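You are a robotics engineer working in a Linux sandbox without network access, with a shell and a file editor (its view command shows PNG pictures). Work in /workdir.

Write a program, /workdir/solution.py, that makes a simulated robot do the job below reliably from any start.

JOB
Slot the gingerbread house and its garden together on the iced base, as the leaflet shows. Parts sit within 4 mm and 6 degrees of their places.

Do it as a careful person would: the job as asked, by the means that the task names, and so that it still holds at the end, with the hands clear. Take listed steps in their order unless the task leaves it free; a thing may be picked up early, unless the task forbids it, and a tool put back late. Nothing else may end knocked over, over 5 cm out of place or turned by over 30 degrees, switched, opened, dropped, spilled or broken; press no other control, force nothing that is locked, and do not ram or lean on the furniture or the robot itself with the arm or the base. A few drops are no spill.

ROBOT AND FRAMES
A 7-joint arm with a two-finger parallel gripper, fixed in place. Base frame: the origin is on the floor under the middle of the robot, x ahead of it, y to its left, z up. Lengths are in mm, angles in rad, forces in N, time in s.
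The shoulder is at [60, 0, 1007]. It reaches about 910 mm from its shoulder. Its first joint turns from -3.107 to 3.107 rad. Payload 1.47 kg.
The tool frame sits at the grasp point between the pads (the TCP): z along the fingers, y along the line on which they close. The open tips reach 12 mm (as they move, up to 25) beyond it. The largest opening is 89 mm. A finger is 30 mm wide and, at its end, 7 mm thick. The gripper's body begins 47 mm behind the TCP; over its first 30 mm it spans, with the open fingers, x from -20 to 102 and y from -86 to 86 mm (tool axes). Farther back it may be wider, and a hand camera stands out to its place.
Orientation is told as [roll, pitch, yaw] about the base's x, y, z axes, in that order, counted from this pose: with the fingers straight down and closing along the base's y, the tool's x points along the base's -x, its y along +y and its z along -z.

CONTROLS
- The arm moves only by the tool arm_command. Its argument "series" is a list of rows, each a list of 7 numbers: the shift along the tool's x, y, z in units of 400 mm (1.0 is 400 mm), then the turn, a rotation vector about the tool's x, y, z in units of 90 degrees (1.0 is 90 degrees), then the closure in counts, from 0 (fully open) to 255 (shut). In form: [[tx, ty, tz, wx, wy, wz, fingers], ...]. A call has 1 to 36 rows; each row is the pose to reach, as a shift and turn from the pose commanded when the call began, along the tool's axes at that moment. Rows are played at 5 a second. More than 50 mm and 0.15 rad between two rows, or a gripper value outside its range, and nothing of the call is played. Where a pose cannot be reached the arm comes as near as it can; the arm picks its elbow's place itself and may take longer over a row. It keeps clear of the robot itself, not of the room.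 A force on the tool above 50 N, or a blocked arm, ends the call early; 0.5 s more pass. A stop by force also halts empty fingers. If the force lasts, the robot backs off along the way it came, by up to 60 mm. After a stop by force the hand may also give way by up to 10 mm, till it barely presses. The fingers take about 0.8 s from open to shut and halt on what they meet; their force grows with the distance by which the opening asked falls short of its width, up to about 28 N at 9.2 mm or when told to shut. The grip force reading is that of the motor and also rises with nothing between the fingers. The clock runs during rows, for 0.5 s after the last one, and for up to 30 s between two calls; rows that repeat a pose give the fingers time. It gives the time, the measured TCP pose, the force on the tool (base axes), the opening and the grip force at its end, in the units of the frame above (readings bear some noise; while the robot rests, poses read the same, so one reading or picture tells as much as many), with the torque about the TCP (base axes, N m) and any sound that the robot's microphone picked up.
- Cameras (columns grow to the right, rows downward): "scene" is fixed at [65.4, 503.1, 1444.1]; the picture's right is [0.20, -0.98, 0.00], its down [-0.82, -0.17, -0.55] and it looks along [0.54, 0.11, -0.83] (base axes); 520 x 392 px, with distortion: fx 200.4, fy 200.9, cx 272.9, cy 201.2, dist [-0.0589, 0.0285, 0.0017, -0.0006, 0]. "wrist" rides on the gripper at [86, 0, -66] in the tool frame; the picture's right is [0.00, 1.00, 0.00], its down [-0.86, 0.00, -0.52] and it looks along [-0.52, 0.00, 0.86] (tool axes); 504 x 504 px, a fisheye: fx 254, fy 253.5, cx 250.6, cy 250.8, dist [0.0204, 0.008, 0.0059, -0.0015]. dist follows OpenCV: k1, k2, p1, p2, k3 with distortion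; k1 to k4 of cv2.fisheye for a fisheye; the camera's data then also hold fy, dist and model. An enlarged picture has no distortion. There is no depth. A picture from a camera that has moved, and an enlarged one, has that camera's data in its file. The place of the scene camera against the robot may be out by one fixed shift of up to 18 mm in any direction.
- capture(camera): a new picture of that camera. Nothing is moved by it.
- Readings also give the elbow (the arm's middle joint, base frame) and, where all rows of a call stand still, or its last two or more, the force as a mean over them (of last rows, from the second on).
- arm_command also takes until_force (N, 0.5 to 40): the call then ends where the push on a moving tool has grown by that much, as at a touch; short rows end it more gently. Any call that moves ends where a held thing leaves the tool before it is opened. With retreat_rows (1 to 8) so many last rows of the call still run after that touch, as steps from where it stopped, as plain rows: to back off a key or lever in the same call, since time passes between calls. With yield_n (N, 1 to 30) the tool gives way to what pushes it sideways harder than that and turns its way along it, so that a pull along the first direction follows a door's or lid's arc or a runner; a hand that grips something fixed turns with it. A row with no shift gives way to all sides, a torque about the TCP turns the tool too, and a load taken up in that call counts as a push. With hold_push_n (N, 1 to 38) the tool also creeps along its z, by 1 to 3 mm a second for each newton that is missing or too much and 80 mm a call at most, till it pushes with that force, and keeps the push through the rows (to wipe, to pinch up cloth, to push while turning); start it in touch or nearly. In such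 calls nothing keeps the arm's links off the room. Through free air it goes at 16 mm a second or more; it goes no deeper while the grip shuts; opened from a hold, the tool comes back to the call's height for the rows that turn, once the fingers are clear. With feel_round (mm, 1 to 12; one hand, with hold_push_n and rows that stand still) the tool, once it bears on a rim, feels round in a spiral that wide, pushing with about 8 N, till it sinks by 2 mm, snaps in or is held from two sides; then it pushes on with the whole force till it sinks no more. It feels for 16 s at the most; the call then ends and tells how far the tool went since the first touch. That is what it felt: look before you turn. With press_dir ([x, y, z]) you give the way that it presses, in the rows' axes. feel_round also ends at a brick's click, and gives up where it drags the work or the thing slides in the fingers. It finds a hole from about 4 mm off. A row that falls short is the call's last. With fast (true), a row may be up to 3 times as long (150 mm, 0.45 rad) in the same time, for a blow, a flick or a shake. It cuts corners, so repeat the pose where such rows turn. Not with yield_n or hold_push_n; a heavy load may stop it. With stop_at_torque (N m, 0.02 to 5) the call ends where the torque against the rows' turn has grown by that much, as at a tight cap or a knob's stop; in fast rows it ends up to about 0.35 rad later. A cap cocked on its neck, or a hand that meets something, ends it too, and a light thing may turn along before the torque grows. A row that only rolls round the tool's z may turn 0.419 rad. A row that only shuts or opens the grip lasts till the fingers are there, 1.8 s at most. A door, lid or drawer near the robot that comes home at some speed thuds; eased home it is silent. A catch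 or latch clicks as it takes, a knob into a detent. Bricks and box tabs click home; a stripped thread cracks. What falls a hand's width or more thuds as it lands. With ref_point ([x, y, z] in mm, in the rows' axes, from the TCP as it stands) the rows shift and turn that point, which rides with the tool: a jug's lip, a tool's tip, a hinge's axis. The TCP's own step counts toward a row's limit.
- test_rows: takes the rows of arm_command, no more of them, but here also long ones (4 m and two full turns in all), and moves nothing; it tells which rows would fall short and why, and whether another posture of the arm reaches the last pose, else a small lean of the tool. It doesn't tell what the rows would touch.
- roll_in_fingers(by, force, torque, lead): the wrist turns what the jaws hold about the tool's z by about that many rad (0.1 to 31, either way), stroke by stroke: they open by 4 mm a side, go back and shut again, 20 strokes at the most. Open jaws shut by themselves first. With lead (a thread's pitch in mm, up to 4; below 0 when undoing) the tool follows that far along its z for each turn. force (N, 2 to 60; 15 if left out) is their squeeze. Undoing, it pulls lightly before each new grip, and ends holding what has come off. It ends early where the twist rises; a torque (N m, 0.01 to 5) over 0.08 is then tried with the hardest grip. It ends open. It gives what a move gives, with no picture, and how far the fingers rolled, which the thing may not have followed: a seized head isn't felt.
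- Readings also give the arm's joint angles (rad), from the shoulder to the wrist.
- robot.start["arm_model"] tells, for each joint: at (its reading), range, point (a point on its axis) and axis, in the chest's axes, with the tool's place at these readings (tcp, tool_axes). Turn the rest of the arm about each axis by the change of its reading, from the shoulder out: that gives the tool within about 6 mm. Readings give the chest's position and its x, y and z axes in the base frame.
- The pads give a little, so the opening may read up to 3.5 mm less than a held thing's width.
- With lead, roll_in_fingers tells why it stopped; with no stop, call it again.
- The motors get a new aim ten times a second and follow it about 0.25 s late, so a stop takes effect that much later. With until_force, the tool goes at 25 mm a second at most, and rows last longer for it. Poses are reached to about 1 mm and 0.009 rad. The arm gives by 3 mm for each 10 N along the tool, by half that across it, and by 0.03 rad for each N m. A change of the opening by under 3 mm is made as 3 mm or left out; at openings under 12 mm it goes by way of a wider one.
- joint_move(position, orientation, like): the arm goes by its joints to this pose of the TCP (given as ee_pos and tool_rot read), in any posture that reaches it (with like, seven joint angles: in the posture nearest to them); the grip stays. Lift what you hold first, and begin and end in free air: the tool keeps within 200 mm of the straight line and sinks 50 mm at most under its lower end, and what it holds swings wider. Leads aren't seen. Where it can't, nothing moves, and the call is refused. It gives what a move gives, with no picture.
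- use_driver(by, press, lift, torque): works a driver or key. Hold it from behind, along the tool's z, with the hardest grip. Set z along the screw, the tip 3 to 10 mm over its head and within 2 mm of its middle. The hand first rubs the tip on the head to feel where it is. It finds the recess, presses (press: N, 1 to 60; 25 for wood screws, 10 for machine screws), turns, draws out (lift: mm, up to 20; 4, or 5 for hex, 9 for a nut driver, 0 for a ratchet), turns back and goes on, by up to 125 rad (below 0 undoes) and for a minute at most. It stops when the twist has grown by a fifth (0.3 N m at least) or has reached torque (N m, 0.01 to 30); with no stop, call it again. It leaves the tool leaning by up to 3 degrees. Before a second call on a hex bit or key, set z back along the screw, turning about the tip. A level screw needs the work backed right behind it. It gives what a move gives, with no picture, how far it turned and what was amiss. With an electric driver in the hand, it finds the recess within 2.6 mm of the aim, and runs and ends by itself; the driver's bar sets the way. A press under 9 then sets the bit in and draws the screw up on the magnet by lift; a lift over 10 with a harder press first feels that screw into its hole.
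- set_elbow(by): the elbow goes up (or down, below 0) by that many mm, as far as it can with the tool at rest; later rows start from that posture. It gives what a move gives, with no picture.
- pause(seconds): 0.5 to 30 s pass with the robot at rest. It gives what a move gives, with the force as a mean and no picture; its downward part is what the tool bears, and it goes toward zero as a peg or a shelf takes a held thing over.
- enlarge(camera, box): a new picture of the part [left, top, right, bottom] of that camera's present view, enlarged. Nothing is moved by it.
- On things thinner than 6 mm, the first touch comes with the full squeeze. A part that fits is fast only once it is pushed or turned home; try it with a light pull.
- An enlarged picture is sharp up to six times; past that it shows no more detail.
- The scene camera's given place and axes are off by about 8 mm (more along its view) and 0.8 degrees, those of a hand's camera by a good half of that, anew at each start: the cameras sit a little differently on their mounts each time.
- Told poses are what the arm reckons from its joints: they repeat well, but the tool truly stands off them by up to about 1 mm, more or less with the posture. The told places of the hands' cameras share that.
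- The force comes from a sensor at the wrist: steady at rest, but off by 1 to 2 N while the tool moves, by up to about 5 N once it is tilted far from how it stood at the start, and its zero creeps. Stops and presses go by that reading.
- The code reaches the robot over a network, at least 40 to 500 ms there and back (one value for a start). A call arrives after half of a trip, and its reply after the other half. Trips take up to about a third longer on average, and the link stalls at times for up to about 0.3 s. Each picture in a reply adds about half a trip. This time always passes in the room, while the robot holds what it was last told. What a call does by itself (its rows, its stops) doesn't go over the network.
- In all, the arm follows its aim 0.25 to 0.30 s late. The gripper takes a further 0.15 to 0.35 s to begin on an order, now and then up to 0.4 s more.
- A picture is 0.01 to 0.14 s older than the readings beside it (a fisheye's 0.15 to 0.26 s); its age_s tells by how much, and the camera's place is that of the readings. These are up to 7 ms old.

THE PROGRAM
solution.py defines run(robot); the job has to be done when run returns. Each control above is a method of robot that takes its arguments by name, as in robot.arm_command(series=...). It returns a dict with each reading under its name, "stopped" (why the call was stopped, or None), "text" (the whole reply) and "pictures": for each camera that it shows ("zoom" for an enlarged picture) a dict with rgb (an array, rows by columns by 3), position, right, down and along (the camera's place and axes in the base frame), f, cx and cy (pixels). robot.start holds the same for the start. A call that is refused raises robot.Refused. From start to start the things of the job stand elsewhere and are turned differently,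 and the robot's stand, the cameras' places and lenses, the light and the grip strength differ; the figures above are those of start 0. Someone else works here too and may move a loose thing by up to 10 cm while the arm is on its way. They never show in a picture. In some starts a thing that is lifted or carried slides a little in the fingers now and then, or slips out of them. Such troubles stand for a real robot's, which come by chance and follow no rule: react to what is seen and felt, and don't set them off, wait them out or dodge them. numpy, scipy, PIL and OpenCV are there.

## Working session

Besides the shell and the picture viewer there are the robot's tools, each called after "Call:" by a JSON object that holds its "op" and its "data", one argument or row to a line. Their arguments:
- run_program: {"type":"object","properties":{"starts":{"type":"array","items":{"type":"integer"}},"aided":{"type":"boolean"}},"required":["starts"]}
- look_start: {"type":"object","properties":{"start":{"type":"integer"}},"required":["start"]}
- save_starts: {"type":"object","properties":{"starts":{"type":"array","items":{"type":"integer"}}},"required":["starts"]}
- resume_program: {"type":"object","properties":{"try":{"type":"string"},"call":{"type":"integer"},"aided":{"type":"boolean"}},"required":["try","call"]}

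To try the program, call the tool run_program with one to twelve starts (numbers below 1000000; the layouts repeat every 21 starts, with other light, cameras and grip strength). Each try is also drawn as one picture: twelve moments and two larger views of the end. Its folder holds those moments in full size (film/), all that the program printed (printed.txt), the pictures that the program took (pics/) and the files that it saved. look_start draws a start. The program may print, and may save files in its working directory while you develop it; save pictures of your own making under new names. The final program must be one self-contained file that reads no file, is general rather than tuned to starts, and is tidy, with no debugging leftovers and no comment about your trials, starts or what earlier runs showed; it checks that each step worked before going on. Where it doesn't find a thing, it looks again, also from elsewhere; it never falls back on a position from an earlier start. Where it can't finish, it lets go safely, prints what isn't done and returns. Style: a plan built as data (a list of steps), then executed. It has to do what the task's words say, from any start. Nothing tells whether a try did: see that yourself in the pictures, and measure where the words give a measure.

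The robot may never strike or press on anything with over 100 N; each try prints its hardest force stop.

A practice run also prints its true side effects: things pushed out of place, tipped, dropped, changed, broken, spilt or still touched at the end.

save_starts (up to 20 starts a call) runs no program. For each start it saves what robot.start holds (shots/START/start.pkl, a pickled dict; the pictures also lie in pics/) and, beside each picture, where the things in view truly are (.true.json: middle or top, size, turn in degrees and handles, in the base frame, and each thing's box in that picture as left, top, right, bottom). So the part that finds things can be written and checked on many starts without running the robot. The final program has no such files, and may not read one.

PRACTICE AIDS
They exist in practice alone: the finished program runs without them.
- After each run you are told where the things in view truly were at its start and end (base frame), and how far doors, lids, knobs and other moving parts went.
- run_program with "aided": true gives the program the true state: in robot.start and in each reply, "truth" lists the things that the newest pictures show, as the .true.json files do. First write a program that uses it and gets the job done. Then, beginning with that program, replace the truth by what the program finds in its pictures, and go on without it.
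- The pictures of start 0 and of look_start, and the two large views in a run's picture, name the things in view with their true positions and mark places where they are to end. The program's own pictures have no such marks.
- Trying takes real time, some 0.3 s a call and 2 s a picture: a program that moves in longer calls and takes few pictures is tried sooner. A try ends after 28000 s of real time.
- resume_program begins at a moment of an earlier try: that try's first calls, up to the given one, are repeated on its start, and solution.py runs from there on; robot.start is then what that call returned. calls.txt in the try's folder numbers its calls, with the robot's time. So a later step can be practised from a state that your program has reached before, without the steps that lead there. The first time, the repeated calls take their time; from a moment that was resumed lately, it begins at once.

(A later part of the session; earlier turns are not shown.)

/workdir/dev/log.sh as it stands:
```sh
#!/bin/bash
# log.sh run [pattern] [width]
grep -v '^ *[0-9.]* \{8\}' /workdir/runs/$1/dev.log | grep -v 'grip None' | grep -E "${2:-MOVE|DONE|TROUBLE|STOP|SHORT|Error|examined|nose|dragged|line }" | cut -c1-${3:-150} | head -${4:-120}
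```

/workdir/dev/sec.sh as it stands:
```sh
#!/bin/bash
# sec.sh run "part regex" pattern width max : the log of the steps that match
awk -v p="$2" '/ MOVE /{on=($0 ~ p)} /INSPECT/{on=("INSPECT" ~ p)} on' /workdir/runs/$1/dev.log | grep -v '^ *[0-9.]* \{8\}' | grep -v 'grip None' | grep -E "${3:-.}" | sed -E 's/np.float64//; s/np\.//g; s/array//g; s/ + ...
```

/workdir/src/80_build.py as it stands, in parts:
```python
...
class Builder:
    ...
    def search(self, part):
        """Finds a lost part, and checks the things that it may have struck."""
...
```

```bash
cd /workdir; for s in 4 6; do echo == $s; dev/log.sh 036_start$s "DONE|TROUBLE|FAILED|Error|INSPECT|SLID|INJ" 120 400 | grep -v "didn't get through" | sed -E 's/ +/ /g; s/np.float64//; s/array//' | awk '{k=$0; sub(/^ ?[0-9.]+ /,"",k); if(k!=p)print; p=k}' | cut -c1-90| head -90; done
```

```text
== 4
 154.5 STOP INJECTED drop [0.8, -0.3, -0.4] w 2.0
 324.5 SLIDE plan None
 324.5 TROUBLE no grip suits the left side wall
 363.3 SLIDE plan None
 363.3 TROUBLE no grip suits the left side wall
 398.4 FAILED left side wall
 426.5 STOP INJECTED drop [0.5, 0.0, 0.2] w 2.0
 594.0 DONE right side wall [-0.56 -0.26 0.3 0.1 0.18 -0.3 ] rounds 4
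 616.6 STOP INJECTED drop [-0.1, 0.3, 0.3] w 0.0
 673.3 SLIDE plan None
 673.3 TROUBLE no grip suits the door
 725.2 SLIDE plan None
 725.2 TROUBLE no grip suits the door
 765.7 SLIDE plan None
 765.7 TROUBLE no grip suits the door
 805.1 SLIDE plan None
 805.1 TROUBLE no grip suits the door
 845.5 FAILED door
 871.5 TROUBLE the snowman didn't come up
 876.1 STOP INJECTED drop [-0.1, 0.2, 0.1] w 14.8
 888.0 TROUBLE the snowman slipped out
1168.9 DONE snowman [ 0.09 0.39 1.19 -0.12 -0.23 -0.3 ] rounds 4
1193.3 STOP INJECTED drop [-0.1, 0.4, 0.3] w 2.0
1286.9 DONE left dark tree half [-0.53 -0.51 -0.26 0.13 0.17 -0.19] rounds 3
1306.1 STOP INJECTED drop [-0.3, 0.5, 0.6] w 1.1
1388.4 DONE right dark tree half [-0.74 -0.31 -0.11 0.23 0.41 -0.35] rounds 3
1409.2 STOP INJECTED drop [-0.3, 0.0, 0.8] w 2.0
1529.0 DONE left dark tree half [ 0.13 -0.36 -0.24 0.07 -0. 0.12] rounds 4
1529.0 SLIDE plan (([ 16., -0., 41., 0., -15., -0.]), 'lean 0')
1561.4 TROUBLE the left light tree half didn't slide along
2263.4 TROUBLE the left light tree half slipped out
2410.9 DONE left dark tree half [-0.33 0.16 -0.38 -0.23 0.23 0.42] rounds 5
2443.2 FAILED left light tree half
2461.0 STOP INJECTED drop [-0.7, -0.1, -0.3] w 2.0
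2569.9 DONE right light tree half [-0.25 -0.36 -0.05 -0.22 -0.28 -0.91] rounds 3
2589.6 STOP INJECTED drop [-0.8, -0.3, -0.2] w 0.0
2793.9 DONE left candy cane [-0.48 -0.24 0.61 -1.79 5.43 0.18] rounds 4
2836.9 DONE right candy cane [-0.55 0.13 0.49 -0.91 5.66 -0.01] rounds 1
2863.6 STOP INJECTED drop [-1.6, 0.1, 0.2] w 2.0
2881.2 DONE left fence [-0.11 -1.17 0.03 -0.6 0. -0.14] rounds 1
2903.9 STOP INJECTED drop [-1.6, -0.2, 0.3] w 2.0
3021.8 DONE right fence [-0.18 1.1 -0.43 1.41 0.42 0.08] rounds 3
3021.8 INSPECT
== 6
 126.5 STOP INJECTED drop [-0.4, 0.1, 0.1] w 2.0
 210.9 DONE left side wall [-0.65 -0.32 0.12 -0.28 -0.02 0.37] rounds 3
 237.4 STOP INJECTED drop [-0.1, -0.5, 0.1] w 2.0
 320.5 DONE right side wall [ 0.24 -0.36 0.06 -0.44 0.04 0.24] rounds 3
 364.7 DONE door [-0.19 0. 0.28 -0.39 0.09 0.9 ] rounds 1
 388.3 STOP INJECTED drop [-0.4, 0.4, 0.1] w 4.7
 394.7 TROUBLE the back gable slipped out
 684.8 TROUBLE the left side wall isn't where it was
 764.8 TROUBLE the base isn't to be seen
 774.7 TROUBLE the left side wall isn't where it was
 856.8 TROUBLE the base isn't to be seen
 865.2 TROUBLE the left side wall isn't where it was
 946.6 TROUBLE the base isn't to be seen
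 954.9 TROUBLE the left side wall isn't where it was
1041.1 TROUBLE the base isn't to be seen
1051.0 TROUBLE the left side wall isn't where it was
1132.2 TROUBLE the base isn't to be seen
1140.5 TROUBLE the left side wall isn't where it was
1224.9 TROUBLE the base isn't to be seen
1233.4 TROUBLE the left side wall isn't where it was
1317.2 TROUBLE the base isn't to be seen
1317.2 FAILED left side wall
1609.8 TROUBLE the right side wall isn't where it was put
1941.1 TROUBLE the right side wall won't go in
2193.8 TROUBLE the right side wall isn't where it was put
2249.7 TROUBLE the fingers met something at the right side wall
2249.7 FAILED right side wall
2295.4 DONE door [ 0.2 0.05 0.74 -0.23 0.59 -0.15] rounds 2
2325.6 STOP INJECTED drop [-1.2, -0.1, -0.6] w 14.4
2392.9 TROUBLE the fingers met something at the snowman
2439.8 SLIDE plan None
2439.8 TROUBLE no grip suits the snowman
2489.9 TROUBLE the fingers met something at the snowman
2548.9 SLIDE plan None
2548.9 TROUBLE no grip suits the snowman
2596.3 FAILED snowman
4107.4 STOP INJECTED drop [-1.4, 0.2, 0.2] w 2.0
4201.1 SLIDE plan None
4201.1 TROUBLE no grip suits the left dark tree half
4201.1 FAILED left dark tree half
4650.9 TROUBLE the base isn't where it was
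4675.3 TROUBLE the door slipped out
4720.5 SLIDE plan (([-11., -0., 5., 0., 0., 0.]), 'lean 0')
4743.9 SLID, off goal [ 0.2 1.8 -0.2 -0. -0.1 -0. ]
4826.3 DONE door [-0.18 1.65 1.33 0.49 0.02 0.64] rounds 8
4828.3 TROUBLE a pose is out of reach
5055.4 STOP INJECTED drop [-2.0, 0.6, 0.4] w 2.0
5135.6 TROUBLE the right dark tree half isn't where it was put
5442.0 TROUBLE the right dark tree half won't go in
5765.1 TROUBLE the right dark tree half isn't where it was put
5778.4 FAILED right dark tree half
5801.6 STOP INJECTED drop [-1.6, 0.6, 0.2] w 0.0
6132.6 TROUBLE the left candy cane won't go in
```

```bash
cd /workdir && for s in 4 6; do python3 - <<EOF
import re
g=f=0;n=0
for l in open('runs/036_start$s/dev.log'):
    m=re.search(r' grip .* ([0-9.]+)s$',l)
    if m: g+=float(m.group(1)); n+=1
    m=re.search(r' fit\d+ ([0-9.]+)s',l)
    if m: f+=float(m.group(1))
print('grip cpu',g,n,'fit cpu',f)
EOF
ls runs/036_start$s/pics | wc -l; done; nproc; dev/sec.sh 036_start4 "left side" "grip|TROUBLE|STOP|examined|RECOG|closed|SHORT|measured|misfit" 150 14; cat dev/pics.py
```

```text
grip cpu 51.300000000000054 883 fit cpu 193.99999999999903
874
grip cpu 39.8 612 fit cpu 423.2000000000096
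1738
2
 132.0 grip (([14., 0., 65.]), ([ 0.9, 0. , -0.3]), 'lean 20 20 cost 2.6', 'w', (6.0), 'to', ([-45., 40., -9.])) 2.1s
 138.3 measured True TRUE [ 1.1 -0.1 0.3] yaw 0.3 tilt 0
 140.8 measured True TRUE [ 1.6 -0.2 0.2] yaw -0.1 tilt 0
 146.1 closed 5.3 F 26.7 joints [0.24 0.59 0.18 1.76 0.34 0.65 1.83]
 154.5 STOP INJECTED drop [0.8, -0.3, -0.4] w 2.0
 154.5 TROUBLE the arm didn't get through
 166.9 examined False [-0. 0. 0. 0. -0. -0.] TRUE [ 2.7 -22.9 -18.6] yaw -6.4 tilt 90
 185.7 RECOGNISE (True_, True_) [567. 101. 768.] [569.7 78.2 763.2] [-0. -1. 0.01] TRUE [ 0.6 -0.8 0.3] yaw 0.4 tilt 90
 199.5 examined True [ -6.8 -8.2 12. -89.9 5.3 -5.4] TRUE [ 0.4 -0.4 0.4] yaw 0.4 tilt 90
 201.6 misfits base []
 201.6 grip (([ -2., -23., 31.]), ([-0.8, 0.6, -0. ]), 'lean 35 55 cost 17.9', 'w', (62.0), 'to', ([-78., -94., -9.])) 0.2s
 201.6 grip (([ 2., 0., 45.]), ([-0.8, 0. , -0.6]), 'lean 50 40 cost 5.0', 'w', (6.0), 'to', ([-45., 40., -9.])) 1.4s
 201.6 grip (([ -2., -23., 31.]), ([-0.8, 0.6, -0. ]), 'lean 35 55 cost 16.3', 'w', (62.0), 'to', ([-78., -94., -9.])) 0.1s
 201.6 grip (([ 2., 0., 45.]), ([-0.8, 0. , -0.6]), 'lean 50 40 cost 5.1', 'w', (6.0), 'to', ([-45., 40., -9.])) 1.2s
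"""pics.py run t0 t1 [max] : a sheet of the pictures taken between two times"""
exec(open('/workdir/dev/S.py').read())
L=[l for l in looks(sys.argv[1]) if float(sys.argv[2])<=l['t']<=float(sys.argv[3])][:int(sys.argv[4]) if len(sys.argv)>4 else 8]
ims=[]
for l in L:
    im=cv2.resize(cv2.imread(l['file']),(400,400)); cv2.putText(im,'%.0f %s'%(l['t'],l['cam']),(4,16),0,0.55,(0,255,255),2); ims.append(im)
while len(ims)%4: ims.append(ims[0]*0)
cv2.imwrite('/workdir/v/a.png',np.vstack([np.hstack(ims[k:k+4]) for k in range(0,len(ims),4)]))
```

View /workdir/runs/036_start4/film.png

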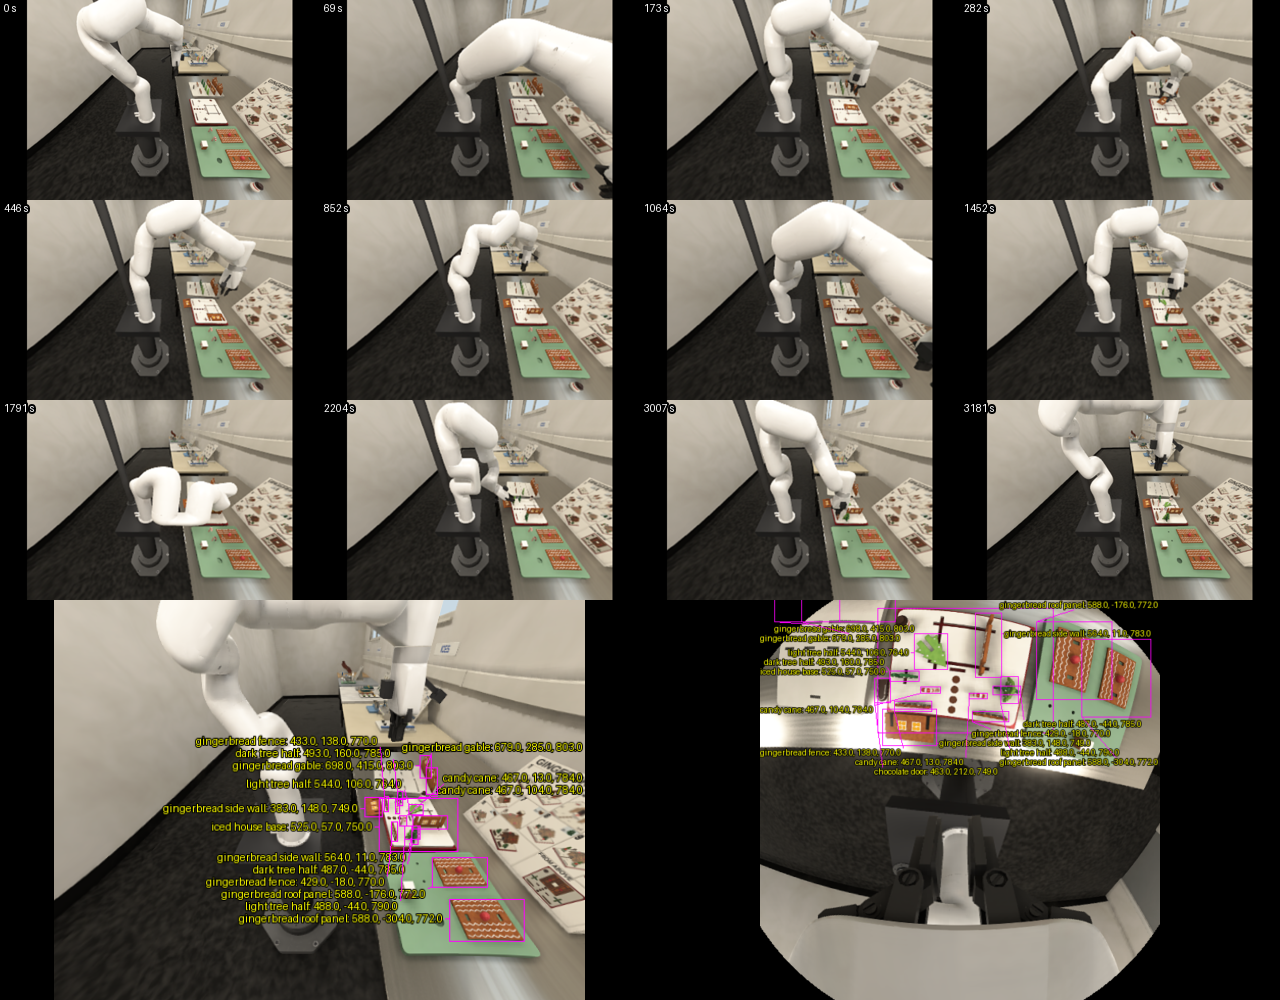

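```bash
cd /workdir && for r in 034_start0 034_start1 035_start0 035_start1 035_start3 035_start4 036_start4 036_start6; do echo $r $(stat -c '%y' runs/$r/fit001.jpg | cut -c12-19) $(stat -c '%y' runs/$r/dev.log | cut -c12-19) $(stat -c '%y' runs/$r/film.png | cut -c12-19) calls $(wc -l < runs/$r/calls.txt) pics $(grep -cE 'enlarge|capture' runs/$r/calls.txt) t $(tail -1 runs/$r/dev.log | cut -c1-7); done; python3 - <<'EOF'
import os,glob,numpy as np
for r in ('036_start4','036_start6'):
    f=sorted(glob.glob(f'/workdir/runs/{r}/pics/*.png'),key=os.path.getmtime); t=np.array([os.path.getmtime(x) for x in f]); d=np.diff(t)
    print(r,len(f),t[-1]-t[0],np.percentile(d,[5,25,50,75,95,99,100]).round(1))
EOF
head -30 runs/036_start4/calls.txt | cut -c1-100; uptime; free -g
```

```text
034_start0 01:02:08 01:09:51 00:00:00 calls 292 pics 48 t 486.7
034_start1 01:02:13 01:09:24 00:00:00 calls 294 pics 48 t 450.6
035_start0 01:27:54 02:10:51 00:00:00 calls 922 pics 249 t 2066.5
035_start1 01:27:53 01:56:54 00:00:00 calls 755 pics 213 t 1488.0
035_start3 01:27:54 01:53:45 00:00:00 calls 657 pics 170 t 1338.7
035_start4 01:27:50 01:51:31 00:00:00 calls 610 pics 177 t 1188.9
036_start4 03:00:16 04:03:55 00:00:00 calls 1663 pics 435 t 3177.0
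036_start6 03:00:16 05:07:30 00:00:00 calls 3298 pics 867 t 6500.9
036_start4 437 0.0 [0. 0. 0. 0. 0. 0. 0.]
036_start6 869 0.0 [0. 0. 0. 0. 0. 0. 0.]
1 1.7 s arm_command
2 8.1 s arm_command
3 9.9 s arm_command
4 9.9 s capture
5 11.7 s joint_move
6 11.8 s capture
7 14.2 s joint_move
8 14.3 s capture
9 15.9 s joint_move
10 16.0 s capture
11 25.4 s arm_command
12 25.5 s enlarge
13 30.2 s arm_command
14 30.3 s enlarge
15 35.6 s arm_command
16 38.6 s arm_command
17 38.7 s enlarge
18 43.7 s arm_command
19 48.9 s arm_command
20 49.0 s enlarge
21 53.1 s arm_command
22 53.2 s enlarge
23 57.2 s arm_command
24 60.0 s arm_command
25 60.0 s enlarge
26 60.8 s enlarge
27 60.9 s enlarge
28 61.0 s enlarge
29 68.6 s arm_command
30 68.7 s enlarge
 05:11:43 up  2:22,  0 users,  load average: 0.13, 0.10, 0.06
               total        used        free      shared  buff/cache   available
Mem:               3           0           3           0           0           3
Swap:              0           0           0
```

```bash
cd /workdir && dev/sec.sh 036_start4 "left side" "TROUBLE|STOP|examined|RECOG|closed|SHORT|measured|held|PROBE|SOUND|way_up" 160 28 | tail -20; python3 dev/pics.py 036_start4 205 325 16
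```

```text
 211.0 measured True TRUE [ 0.4 -0.4 -0.2] yaw 0.5 tilt 90
 212.4 measured True TRUE [-0.5 -0.4 0.2] yaw 0.5 tilt 90
 219.3 closed 59.6 F 6.4 joints [0.01 0.88 0.13 1.28 0.05 1.57 0.24]
 219.3 way_up [ 0. 0. 30.]
 222.2 SOUND ['heard: thud']
 225.6 STOP  14: the held thing left the tool; the commanded pose is [0.8, 0.5, 0.3] w 56.8
 225.6 TROUBLE the arm didn't get through
 240.2 RECOGNISE (True_, True_) [580. 103. 768.] [513.1 127.9 763.6] [ 0. -1. 0.02] TRUE [ 0. -0.4 -0.2] yaw -0.3 tilt 90
 254.8 examined True [ 76.4 -47.8 12. -85.2 -34.3 34.3] TRUE [-0.1 -0.3 -0.2] yaw -0.3 tilt 90
 270.9 measured True TRUE [-0.4 -0.3 -0.8] yaw -0.3 tilt 90
 272.6 measured True TRUE [-0.6 -0.3 -0.2] yaw -0.3 tilt 90
 279.5 closed 59.6 F 6.9 joints [ 0.05 0.84 0.46 1.45 -0.49 1.64 -0.09]
 279.5 way_up [ 0. 0. 30.]
 286.3 STOP  16: the held thing left the tool; the commanded pose is [0.4, 0.1, 0.2] w 56.8
 286.3 TROUBLE the arm didn't get through
 302.2 RECOGNISE (True_, True_) [507. 171. 768.] [385.4 147.9 748.5] [-0. -0.98 0.2 ] TRUE [-0. -0.6 -0.3] yaw -0.4 tilt 78
 318.1 examined True [213.3 -42.7 -9.8 -60.4 -59.2 74.2] TRUE [ 0.1 -0.3 -0.3] yaw -0.4 tilt 78
 324.5 TROUBLE no grip suits the left side wall
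 337.5 RECOGNISE (True_, True_) [385. 148. 768.] [385.3 148.2 748.9] [ 0. -0.98 0.21] TRUE [ 0.3 -0.1 -0.3] yaw -0.4 tilt 78
 357.2 examined True [213.1 -42.2 -10.1 -60.7 -59.8 73.8] TRUE [ 0. -0.9 -0.1] yaw -0.5 tilt 78
```

View /workdir/v/a.png

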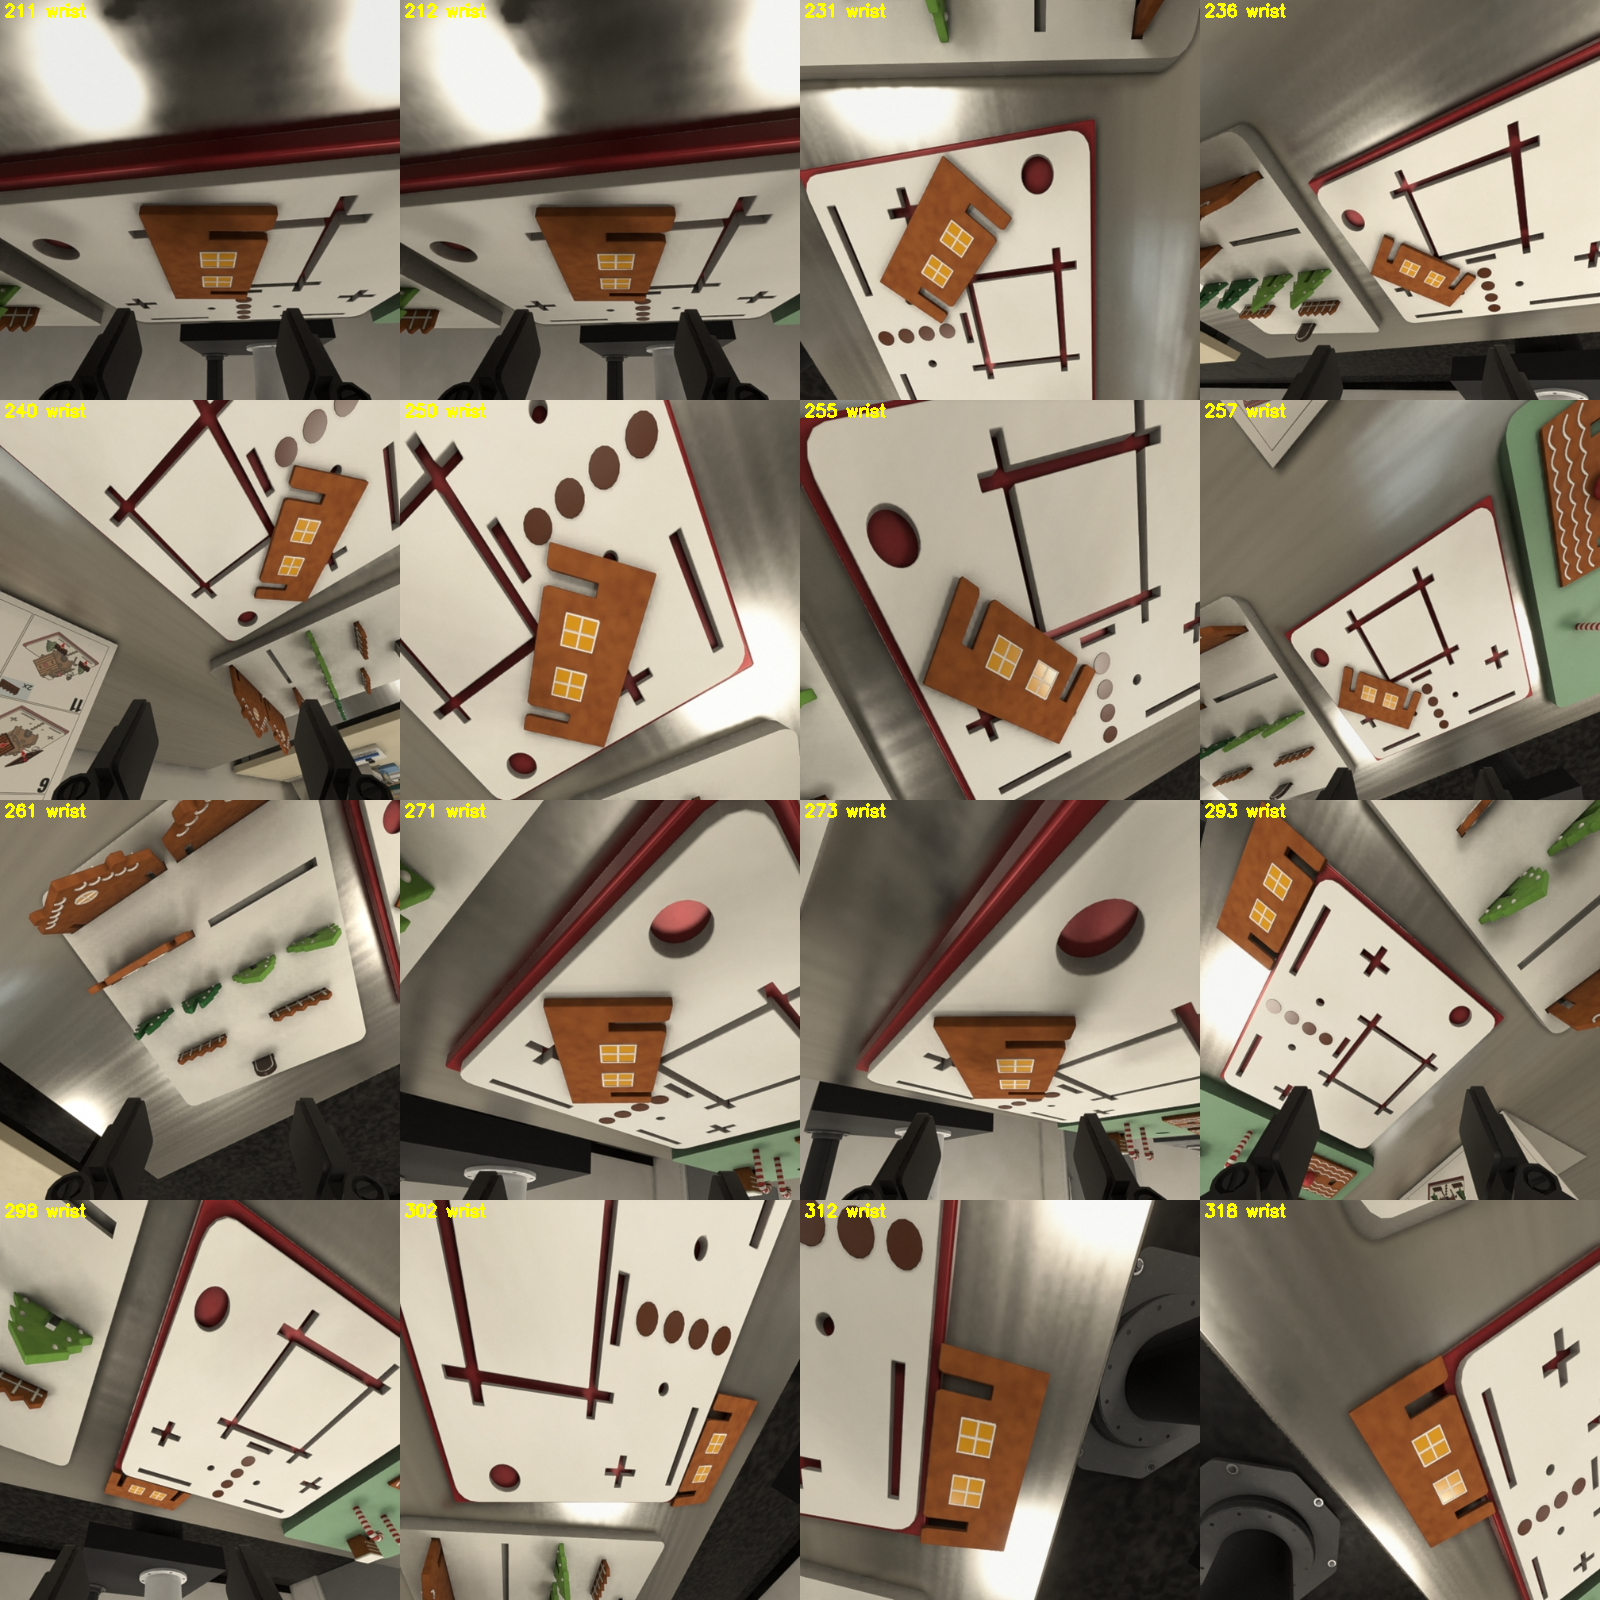

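```bash
cd /workdir && for r in 036_start4 036_start6; do awk '/ MOVE /{p=$3" "$4" "$5} / closed /{print p, $3, $5}' runs/$r/dev.log | awk '$(NF-1)>9' | sort | uniq | tr '\n' ';'; echo; done; grep -h " closed " runs/0[23]*/dev.log | awk '$3>9{print int($3/3)*3, $5}' | sort -n | awk '{a[$1]=a[$1]" "int($2)} END{for(k in a)print k":"a[k]}' | sort -n | cut -c1-150; dev/sec.sh 036_start6 "back gable" "TROUBLE|STOP|examined|RECOG|closed|SHORT|measured|held|PROBE|SOUND|way_up|misf|vote" 160 40
```

```text
left dark tree 34.4 11.0;left light tree 33.9 12.1;left light tree 33.9 12.6;left light tree 33.9 12.8;left light tree 34.4 10.5;left light tree 52.1 6.4;left side wall 59.6 6.4;left side wall 59.6 6.9;right side wall 59.6 7.0;snowman   22.1 21.6;snowman   23.2 26.7;
door   29.6 21.5;right dark tree 34.3 11.7;right dark tree 52.3 5.4;right side wall 60.1 5.5;right side wall 60.1 6.6;snowman   23.0 20.8;
9: 21 27
15: 1 2 2 2 2 2 2 2 2 2 2 2 2 2 2 2 2 27 3 3 3 3 3 3 3 3 3 3 3 3 3 4 6 6 7 8 8 9 9
21: 15 16 17 19 20 21 21 21 21 21 21 21 22 25 26 26 26 27 27 27
24: 27
27: 21 8
30: 16 17 18 18 3 3 3 3 4 4 4 4 4 4 5 5 5 5 5 5 5 5 6 6 7
33: 10 11 11 12 12 12
51: 5 6
57: 6 6 7
60: 5 6
 371.8 measured True TRUE [-0.2 -0.9 0.2] yaw -0.3 tilt 0
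 374.1 measured True TRUE [ 0.5 -1.7 0.2] yaw 0.3 tilt 0
 378.9 closed 5.5 F 21.1 joints [0.42 0.95 0.02 1.08 0.15 1.02 2. ]
 388.3 STOP INJECTED drop [-0.4, 0.4, 0.1] w 4.7
 388.3 TROUBLE the arm didn't get through
 389.7 STOP  4: the held thing left the tool; the commanded pose is [-0.6, -0.1, 0.0] w 2.0
 389.7 TROUBLE the arm didn't get through
 394.7 TROUBLE the back gable slipped out
 408.8 SHORT [ 3.17 -1.68 -0.29 0.55 -0.11 -0.18] [ 0.09 0.43 0.23 1.66 -0.31 1.36 -1.64] allow a turn about the tool's z of: [4.887, -1.571] chest position: [0
 411.0 examined False [ 0. 0. 0. 0. 0. -0.] TRUE [10.8 2.6 19.2] yaw -0.2 tilt 13
 428.0 RECOGNISE (True_, False_) [474. 40. 768.] [465.6 44.1 818.1] [-0.96 0.13 -0.26] TRUE [ -1.3 3.6 -20.3] yaw 20.2 tilt 13
 442.2 RECOGNISE (True_, False_) [466. 44. 818.] [482.5 45.7 826.5] [-0.98 0.14 0.15] TRUE [ 1.5 2.7 -2.5] yaw -48.1 tilt 13
 460.8 SHORT [ 3.75 -1.38 0.56 -0.08 -0.07 -0.01] [ 0.35 0.71 0.14 1.29 -0.36 1.5 -1.99] allow a turn about the tool's z of: [5.585, -1.222] chest position: [0.
 460.8 RECOGNISE (True_, False_) [482. 46. 826.] [492.8 91. 803.5] [0.56 0.77 0.3 ] 
 496.1 RECOGNISE (True_, False_) [474. 120. 768.] [482.1 28. 818.8] [-0.12 0.21 0.97] TRUE [ 3.7 14.6 1.5] yaw -0.3 tilt 14
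 525.9 RECOGNISE (True_, False_) [482. 28. 819.] [491.7 4.9 809.9] [-0.33 0.08 0.94] 
 547.7 RECOGNISE (True_, False_) [492. 5. 810.] [471. -64.8 780.9] [ 0.76 -0.63 -0.13] 
 570.4 RECOGNISE (True_, False_) [ 448. -176. 768.] [ 555.4 -147.9 798.9] [ 0.03 0.54 -0.84] 
 585.5 RECOGNISE (True_, False_) [ 555. -148. 799.] [ 372.6 -137.6 794.5] [-0.39 -0.92 0.06] 
 604.2 RECOGNISE (True_, True_) [ 373. -138. 795.] [ 523.4 -108.3 761.7] [-0.02 1. -0.02] 
 621.6 examined True [-43.8 202.3 13. 101.6 -3.2 -2.8] 
 626.5 misfits base ['left side wall', 'right side wall']
 633.3 examined True [-1.3 0.2 5.6 11.3 4.2 0.2] TRUE [0. 2.1 0.1] yaw -0.8 tilt 12
 642.8 examined True [-1.4 0.5 5.8 11.5 4.3 0. ] TRUE [0.1 1.2 0.1] yaw -0.5 tilt 12
 650.1 examined True [ 0.7 0.4 0.6 6.8 -0.2 -0.1] TRUE [-0.7 0.2 0. ] yaw 0.0 tilt 7
 660.1 examined False [ 0.7 0.4 0.6 6.8 -0.2 -0.1] 
 668.6 misfits tray ['right candy cane']
 675.7 examined True [ 34.5 317.4 -2.8 0.2 1.1 84.7] TRUE [-1.8 0.1 1. ] yaw 1.1 tilt 2
```

```bash
cd /workdir && for f in runs/0*/dev.log; do awk -v r=$f '/ MOVE /{p=$3" "$4" "$5} / closed /{t=$1; w=$3; F=$5} /left the tool/{split(r,a,"/"); printf "%s %s dt=%.1f w=%s F=%s\n", a[2], p, $1-t, w, F}' $f; done | grep -v 036_start6; echo; echo runs with many steps:; for f in runs/0*/dev.log; do n=$(grep -c " closed " $f); [ $n -ge 10 ] && echo -n "$(echo $f | cut -d/ -f2):$n "; done
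```

```text
016_start0 snowman   dt=1.7 w=15.1 F=[
016_start0 snowman   dt=89.7 w=15.1 F=[
016_start0 snowman   dt=25.6 w=0.0 F=[
016_start0 snowman   dt=23.2 w=0.0 F=[
020_start5 front gable  dt=4.1 w=5.2 F=20.4
023_start4 left candy cane dt=10.2 w=8.1 F=27.7
025_start0 left light tree dt=4.5 w=5.6 F=10.4
026_start4 left dark tree dt=4.4 w=5.3 F=27.1
026_start8 left roof panel dt=4.6 w=17.7 F=2.5
026_start8 right roof panel dt=0.8 w=16.8 F=9.1
027_start8  dt=301.4 w= F=
028_start8  dt=114.7 w= F=
030_start8 right candy cane dt=4.4 w=8.1 F=27.9
030_start8 right candy cane dt=56.0 w=8.1 F=27.9
030_start8 right candy cane dt=112.5 w=8.1 F=27.9
032_start0 snowman   dt=6.8 w=30.0 F=17.0
032_start0 left roof panel dt=1.9 w=17.6 F=2.5
032_start0 right roof panel dt=4.9 w=17.6 F=2.7
032_start2 right side wall dt=4.3 w=5.5 F=9.8
032_start3 left roof panel dt=0.7 w=15.8 F=27.7
032_start4 right candy cane dt=3.4 w=8.1 F=27.8
032_start4 right fence  dt=6.4 w=5.3 F=26.3
032_start6 front gable  dt=4.3 w=5.5 F=20.5
035_start0 left candy cane dt=4.6 w=8.1 F=27.9
035_start4 right side wall dt=4.2 w=5.6 F=26.7
036_start4 left side wall dt=6.3 w=59.6 F=6.4
036_start4 left side wall dt=6.8 w=59.6 F=6.9
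036_start4 snowman   dt=2.3 w=23.2 F=26.7
036_start4 left light tree dt=147.5 w=33.9 F=12.6

runs with many steps:
015_start5:11 016_start0:12 016_start4:11 016_start5:11 019_start2:22 020_start0:20 020_start4:14 020_start8:14 025_start0:13 025_start8:14 026_start4:16 026_start8:15 029_start8:10 032_start0:28 032_start1:20 032_start2:16 032_start3:20 032_start4:25 032_start5:22 032_start6:21 032_start7:21 034_start0:31 034_start1:31 034_start5:32 034_start7:31 035_start0:28 035_start1:17 035_start3:18 035_start4:14 036_start4:31 036_start6:18 
```

```bash
cd /workdir && dev/sec.sh 036_start4 "left light" "TROUBLE|STOP|examined|RECOG|closed|SHORT|measured|held|PROBE|SOUND|way_up|misf|pushed|SLID|MOVE" 150 64; python3 dev/pics.py 036_start4 1525 1562 8
```

```text
1388.4 MOVE left light tree half
1394.4 measured True TRUE [-0.6 0.2 0.1] yaw 0.4 tilt 0
1396.3 measured True TRUE [0.2 0.4 0.1] yaw 0.4 tilt 0
1401.1 closed 5.3 F 26.5 joints [ 0.8 0.73 -0.23 1.54 0.19 0.9 2.22]
1409.2 STOP INJECTED drop [-0.3, 0.0, 0.8] w 2.0
1409.2 TROUBLE the arm didn't get through
1422.8 examined False [ 0. -0. 0. -0. 0. 0.] TRUE [-4.3 -1. -4.2] yaw 89.6 tilt 10
1437.5 RECOGNISE (True_, True_) [493. 160. 768.] [528.3 136.2 762.8] [-0. 1. -0.] TRUE [-0.4 1.2 0.1] yaw 0.1 tilt 90
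1451.8 examined True [26.1 14. 12. 89.5 11.3 11.5] TRUE [-0.3 0.8 0. ] yaw 0.0 tilt 90
1453.8 misfits base ['left dark tree half', 'right dark tree half']
1461.0 examined True [-0.5 1. -0.2 -6.8 0. -0.1] TRUE [-0.5 -0. 0.7] yaw -0.2 tilt 10
1469.2 examined True [-0.6 0.7 -0.2 -7.3 0.1 -0.5] TRUE [-0.6 -0. 0.7] yaw 0.1 tilt 10
1480.5 examined True [-0.5 -0.4 -0.1 -0. -0.1 0.1] TRUE [ 0.7 -0.5 0.4] yaw -0.5 tilt 0
1485.7 misfits rack []
1529.0 MOVE left light tree half
1529.0 SLIDE plan (([ 16., -0., 41., 0., -15., -0.]), 'lean 0')
1539.9 measured True TRUE [0.7 0.8 1.3] yaw -0.1 tilt 90
1541.5 measured True TRUE [0.6 0.8 1.7] yaw -0.2 tilt 90
1546.8 STOP  9: forcee [-0.3, -0.4, 1.1] w 16.0
1549.0 pushed True 8 [528.19 136.62 792.38] [-1.5 -0.8 4.5]
1553.0 pushed True 17 [543.73 98.85 791.78] [-1.3 1. 3.9]
1561.4 examined False [ 52.1 -21.8 11.5 90.2 -0.2 -0.6] 
1561.4 TROUBLE the left light tree half didn't slide along
1576.7 RECOGNISE (True_, True_) [544. 99. 768.] [532.7 130.8 763.5] [ 0.03 -1. 0.01] TRUE [-0.3 -0.5 -0.1] yaw -0.2 tilt 90
1590.2 examined True [-32.9 -9. 12. -89.7 -8.4 8.4] TRUE [-0.2 -0.2 -0.2] yaw -0.2 tilt 90
1592.3 misfits base ['snowman', 'right dark tree half']
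1606.0 examined True [-0. 0.2 0.8 -1. -0. -0.1] 
1616.3 examined True [-0.6 -0.9 -0.2 0.3 0.3 1.6] TRUE [0.7 0.4 0.5] yaw -2.2 tilt 0
1624.1 misfits rack []
1630.6 measured True TRUE [-0.6 -0.2 0. ] yaw 0.1 tilt 90
1632.2 measured True TRUE [-0. -0.2 0.3] yaw 0.0 tilt 90
1638.7 closed 33.9 F 12.8 joints [-0.18 0.44 0.21 2.09 0.71 0.85 -2.25]
1638.7 way_up [ 0. 0. 30.]
1648.3 held [57.88 23.5 27.14 -0.17 -0.04 89.86] IH [ 2.2 0.3 -0. 0.1 0. 0. ] w 33.9 TRUE [-0.8 -2.1 0.2] yaw -0.4 tilt 0
1651.2 held [-56.46 -23.49 13.72 1.63 -1.54 -89.74] IH [ 2.4 0.3 0. 0.1 -2.2 0.5] w 33.9 TRUE [-0.1 -2.8 0.5] yaw -0.9 tilt 0
1661.1 PROBE [0. 0.] at [ 0.35 0.54 8.11 0.25 -0.07 0.18] F [0.3 0.21 1.4 ] end 0.0
1662.7 held [-59.88 -24.33 13.6 0.25 -0.29 -89.38] IH [ 2. 0.4 0. 0.1 -2.5 0.7] w 33.9 TRUE [-0.5 -2.1 0.9] yaw -1.1 tilt 2
1670.6 PROBE [ 0. -0.7] at [0.03 0.4 7.79 0.11 0. 0.04] F [0.09 0.6 3.4 ] end 0.3
1697.4 held [56.47 23.91 16.57 -2.09 -1.73 89.33] IH [-0. 0.2 9.4 0.3 0. 0.4] w 33.9 TRUE [-0.6 -0.5 -8.4] yaw -1.0 tilt 5
1703.4 held [50.31 24.41 16.29 0.81 0.3 89.45] IH [ 2.2 0.4 1. 0.1 -0.8 -0.2] w 33.9 TRUE [-0. -2.7 0.9] yaw -0.0 tilt 4
1727.2 held [-56.13 -23.3 16.5 -0. 0.63 -89.75] IH [ 0.1 0.2 9.8 0.6 -0. 0.1] w 33.9 TRUE [-0.3 -0.7 -8. ] yaw 0.1 tilt 4
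1727.2 SOUNDED True IH [ 0.1 0.2 9.8 0.6 -0. 0.1]
1728.9 held [-55.89 -23.37 20.31 -0.04 0.63 -89.5 ] IH [-0. 0.2 9.8 0.5 0. 0.5] w 33.9 TRUE [-0.1 -0.7 -7.9] yaw -0.2 tilt 4
1731.0 STOP  6: forcee [-0.4, -0.7, 0.6] w 33.9
1731.0 PROBE [0. 0.] at [ 0.08 0.59 16.19 0.21 -0.15 -0.08] F [0.5 0.11 0.7 ] end -0.8
1757.4 SOUNDED False IH [-0. 0.2 9.8 0.5 0. 0.5]
1758.8 held [-53.74 -23.8 17.62 0.02 0.01 -89.98] IH [0.1 0.2 9.8 0.6 0. 0.4] w 33.9 TRUE [-0.5 -0.9 -7.3] yaw -0.6 tilt 6
1765.3 PROBE [ 0. -0.7] at [-0.05 -0.5 7.4 0.18 0.02 -0.04] F [0.89 0.52 2.2 ] end -0.7
1766.9 held [59.22 23.7 12.56 -0.23 0.22 89.94] IH [0.1 0.1 9.8 0.8 0. 0.5] w 33.9 TRUE [-0.6 0.3 -7.4] yaw -0.7 tilt 1
1773.3 PROBE [0.7 1.7] at [ 0.7 1.99 7.21 0.12 -0.17 -0.09] F [ 0.61 -0.29 1.9 ] end -0.8
1774.9 held [56.48 24.55 13.68 0.39 -0.29 89.75] IH [0.1 0.2 9.8 0.7 0. 0.5] w 33.9 TRUE [-0.8 -0.5 -7.5] yaw -0.7 tilt 1
1782.8 PROBE [ 1.1 -1.5] at [ 1.13 -1.43 7.06 0.23 0.13 0.15] F [0.4 0.1 2.4] end -0.7
1784.4 held [-61.88 -25.36 12.91 0.11 0.29 -89.56] IH [-0.1 0.2 9.8 0.8 0.1 0.5] w 33.9 TRUE [-0.7 1.4 -6.9] yaw -0.3 tilt 4
1791.9 STOP  3: forcee [-0.2, -0.7, 3.0] w 33.9
1799.9 examined True [-36.9 -0.4 12.1 -89.7 -8.3 8.4] TRUE [ 0.1 -0.1 0.8] yaw -0.4 tilt 90
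1805.4 measured True TRUE [-0.2 -0.1 1. ] yaw -0.2 tilt 90
1807.1 measured True TRUE [ 0.5 -0.1 0.8] yaw -0.2 tilt 90
1814.4 closed 34.4 F 10.5 joints [-0.41 0.47 0.44 2.09 0.57 0.81 -2.17]
1814.4 way_up [ 0. 0. 30.]
1823.9 held [-57.66 -24.63 27.59 -0.45 -0.6 -89.67] IH [ 2.3 0.3 -0. -0.7 -0.2 0. ] w 34.4 TRUE [-0.3 -2.2 0.7] yaw 0.2 tilt 1
1826.9 held [-57.83 -23.56 14. 1.07 -1.18 -89.75] IH [ 2.2 0.3 0. -0.8 -1.5 0.5] w 34.4 TRUE [ 0.2 -2.7 0.2] yaw -0.8 tilt 0
1836.8 PROBE [0. 0.] at [-0.16 0.66 8.35 0.12 0.07 -0.02] F [0.2 0. 1.9] end -0.4
1838.4 held [-58.59 -23.59 12.88 0.38 -0.3 -89.97] IH [ 2.1 0.4 0. -0.9 -1.9 0.4] w 34.4 TRUE [ 0.1 -3.1 0.6] yaw -0.5 tilt 2
1845.2 PROBE [ 0. -0.6] at [ 0.07 -0.6 8.25 -0.03 0.04 -0.07] F [-0.1 -0. 2.5] end 0.1
```

View /workdir/v/a.png

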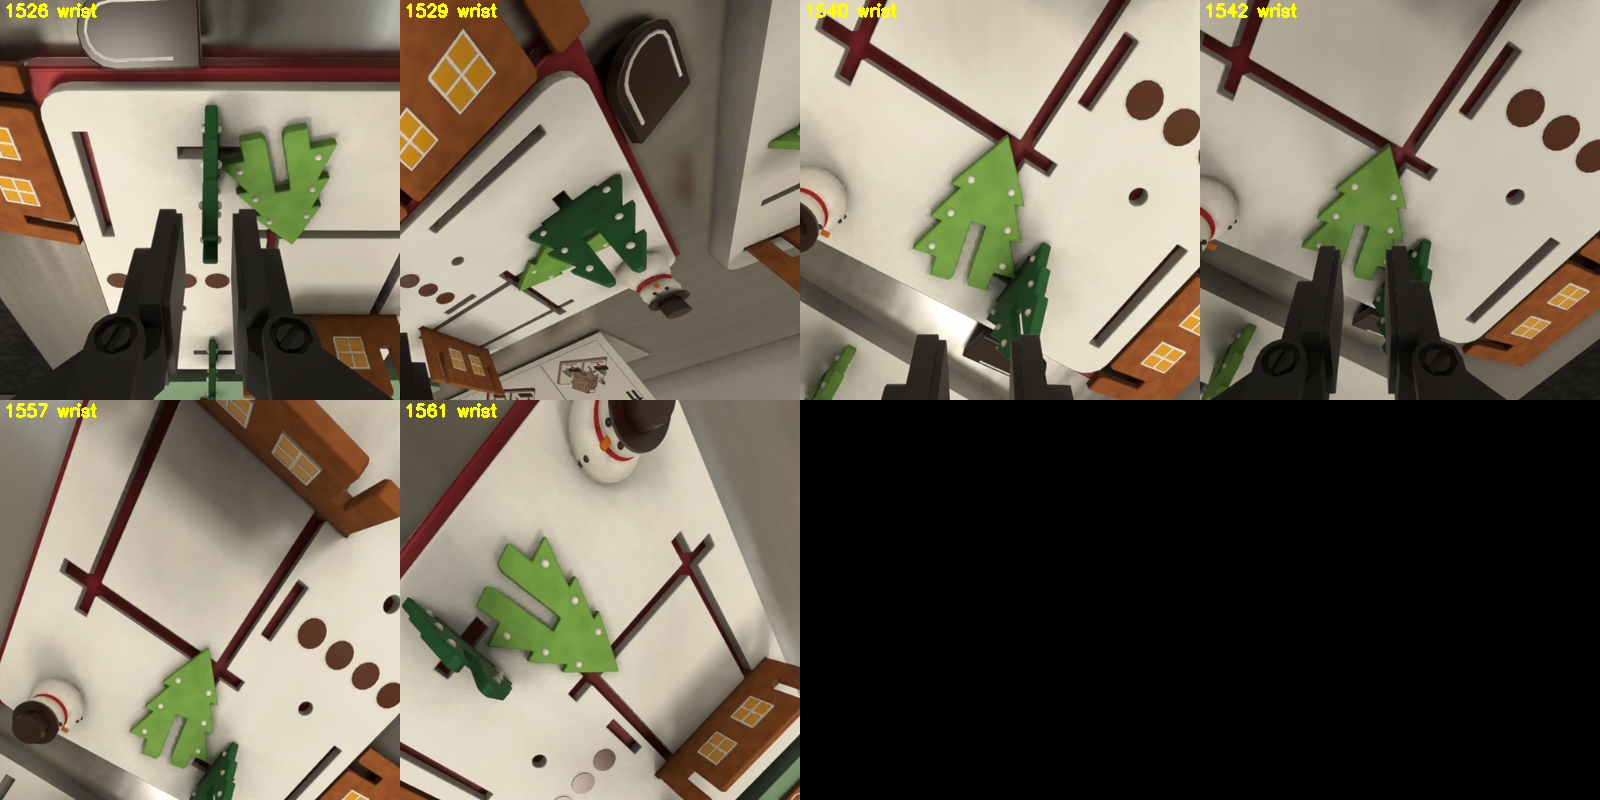

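```bash
cd /workdir && dev/sec.sh 036_start4 "snowman" "TROUBLE|STOP|examined|RECOG|closed|SHORT|PROBE|SOUND|way_up|grip |nose" 150 40; echo; dev/sec.sh 036_start6 "snowman" "TROUBLE|STOP|examined|RECOG|closed|SHORT|PROBE|SOUND|way_up|grip |nose|measured" 150 22; grep pushed runs/036_start6/dev.log; dev/sec.sh 036_start4 "door" "examined|RECOG" 150 3
```

```text
 845.5 grip (([ 0., 0., 51.]), ([-0.5, 0.9, 0. ]), 'lean 0 0 cost 4.8', 'w', (22.6), 'to', ([-112., 70., -9.])) 4.1s
 869.2 closed 23.2 F 26.7 joints [-0.33 0.91 -0.5 1.31 0.46 1.04 2.28]
 869.2 way_up [ 0. 0. 30.]
 871.5 STOP  10: the held thing left the tool; the commanded pose is [0.0, -0.1, -0.8] w 15.7
 871.5 TROUBLE the snowman didn't come up
 876.1 STOP INJECTED drop [-0.1, 0.2, 0.1] w 14.8
 876.1 TROUBLE the arm didn't get through
 888.0 TROUBLE the snowman slipped out
 906.5 examined False [ 0. -0. 0. -0. 0. -0.] 
 920.3 RECOGNISE (True_, False_) [599. 167. 768.] [584.9 27.2 787.9] [-0.51 0.48 -0.72] 
 939.7 RECOGNISE (True_, False_) [585. 27. 788.] [498.4 -81.8 793.2] [ 0.4 0.17 -0.9 ] 
 955.3 RECOGNISE (False_, False_) [498. -82. 793.] [498.4 -81.8 793.2] [ 0.4 0.17 -0.9 ] 
 967.0 SHORT [-194.22 62.74 144.45 2.52 -21.14 124.56] [-0.84 -0.76 0.49 2.87 0.89 1.05 1.06] s allow a turn about the tool's z of: [0.873, 0.0] chest
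 968.8 SHORT [-192.71 62.25 143.49 3.12 -21.01 123.66] [-0.84 -0.76 0.48 2.87 0.89 1.05 1.04] s allow a turn about the tool's z of: [0.873, 0.0] chest
 996.7 RECOGNISE (False_, False_) [526. 57. 768.] [498.4 -81.8 793.2] [ 0.4 0.17 -0.9 ] 
1023.1 RECOGNISE (False_, False_) [575. 367. 768.] [498.4 -81.8 793.2] [ 0.4 0.17 -0.9 ] 
1044.3 RECOGNISE (False_, False_) [ 521. -240. 768.] [498.4 -81.8 793.2] [ 0.4 0.17 -0.9 ] 
1067.8 RECOGNISE (True_, True_) [ 586. -412. 768.] [ 581.1 -397.8 769.7] [-0.01 0. 1. ] 
1067.8 nose True [ 580.83 -397.9 741.2 ] [0.01 0.01 1. ] 58.6
1084.5 nose True [ 580.56 -397.63 739.76] [-0. 0. 1.] 60.4
1084.5 examined True [565.1 -2.6 -11.7 0.1 -0.1 152. ] 
1097.1 examined True [-237.9 -12.4 -2.5 1.3 0.1 -179.9] TRUE [-0.9 0.6 0.8] yaw 1.5 tilt 2
1097.1 grip (([ 0., 0., 51.]), ([-0.5, 0.9, 0. ]), 'lean 0 0 cost 4.8', 'w', (22.6), 'to', ([-112., 70., -9.])) 0.1s
1117.2 SHORT [-0.52 -0.22 -3.17 0.23 -0.18 0.13] [-0.33 0.9 -0.48 1.31 0.43 1.03 2.27] out the tool's z of: [0.873, -5.934] chest position: [-0.1, 0.0
1117.2 closed 22.1 F 21.6 joints [-0.33 0.9 -0.48 1.31 0.43 1.03 2.27]
1117.2 way_up [ 0. 0. 30.]
1140.7 PROBE [0. 0.] at [ 0.12 0.58 7.89 0.23 -0.23 -0.03] F [-0.37 2.49 1.8 ] end -0.1
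1152.9 STOP  5: forcee [-0.2, 0.3, 1.0] w 22.1
1152.9 PROBE [-0.8 1.4] at [-0.81 1.68 3.58 -0.04 -0.06 -0.06] F [ 0.12 -0.6 1.4 ] end 0.5
1168.9 nose True [599.55 167.21 752.95] [0. 0. 1.] -91.9
1168.9 examined True [ 0.1 0.4 1.2 -0.1 -0.2 -0.3] 

2295.4 grip (([ 0., 0., 51.]), ([0.5, 0.9, 0. ]), 'lean 0 0 cost 4.8', 'w', (22.6), 'to', ([-112., 70., -9.])) 3.3s
2307.6 measured True 
2309.2 measured True 
2316.6 closed 23.0 F 20.8 joints [-0.3 0.72 -0.44 1.6 0.37 0.89 1.82]
2316.6 way_up [ 0. 0. 30.]
2322.6 SHORT [ 1.9 1.86 -2.3 -0.3 0.03 -0.23] [ 0.29 0.33 -0.29 1.92 0.12 0.91 2.08] turn about the tool's z of: [1.047, -5.411] chest position: [0.1,
2325.6 STOP INJECTED drop [-1.2, -0.1, -0.6] w 14.4
2325.6 TROUBLE the arm didn't get through
2343.0 examined False [ 0. -0. 0. 0. 0. 0.] 
2360.8 RECOGNISE (True_, True_) [587. 50. 768.] [612.9 -41. 754.3] [ 0.02 0.99 -0.15] 
2360.8 nose True [641.02 -41.88 758.55] [-0.99 0.03 -0.15] 9.6
2374.6 nose True [640.79 -42.25 757.54] [-0.99 0.05 -0.11] 6.8
2374.6 examined True [-53.6 93. 8.4 1.7 96.6 -3. ] 
2380.8 grip (([-19., -5., 28.]), ([0.5, 0.1, 0.9]), 'lean 39 60 cost 22.7', 'w', (30.0), 'to', ([-100., 56., -0.])) 0.0s
2380.8 grip (([ 0., 0., 51.]), ([-0.5, 0.9, 0. ]), 'lean 0 0 cost 4.8', 'w', (22.6), 'to', ([-112., 70., -9.])) 0.2s
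2386.3 measured True 
2387.9 measured True 
2390.9 STOP  11: force [-0.7, -0.9, -0.2] w 39.8
2392.9 TROUBLE the fingers met something at the snowman
2418.6 RECOGNISE (True_, True_) [611. -41. 768.] [612.1 -41.4 753.2] [-0.99 -0.08 -0.14] 
2418.6 nose True [640.26 -42.56 757.32] [-0.99 0.04 -0.14] 10.5
2432.2 nose True [640.96 -42.54 758.16] [-0.99 0.05 -0.14] 9.8
4733.8   pushed True 8 [481.18 115.18 790.23] [-2.3  0.1  4.2]
4735.4   pushed True 5 [471.78 110.78 790.14] [0.1 0.6 3.6]
 634.2 RECOGNISE (True_, False_) [497. 260. 768.] [466.7 216. 742.3] [0.09 0.99 0.12] TRUE [5.6 7.1 1.8] yaw 0.9 tilt 88
 649.1 RECOGNISE (True_, True_) [467. 216. 742.] [466.1 211.6 749.6] [-0.43 -0.9 0.06] TRUE [-0.7 -0.1 0.1] yaw -0.6 tilt 88
 667.2 examined True [155.2 27.3 -2.3 -87.5 14.3 22.6] TRUE [-0.7 0.7 0.4] yaw -0.2 tilt 88
```

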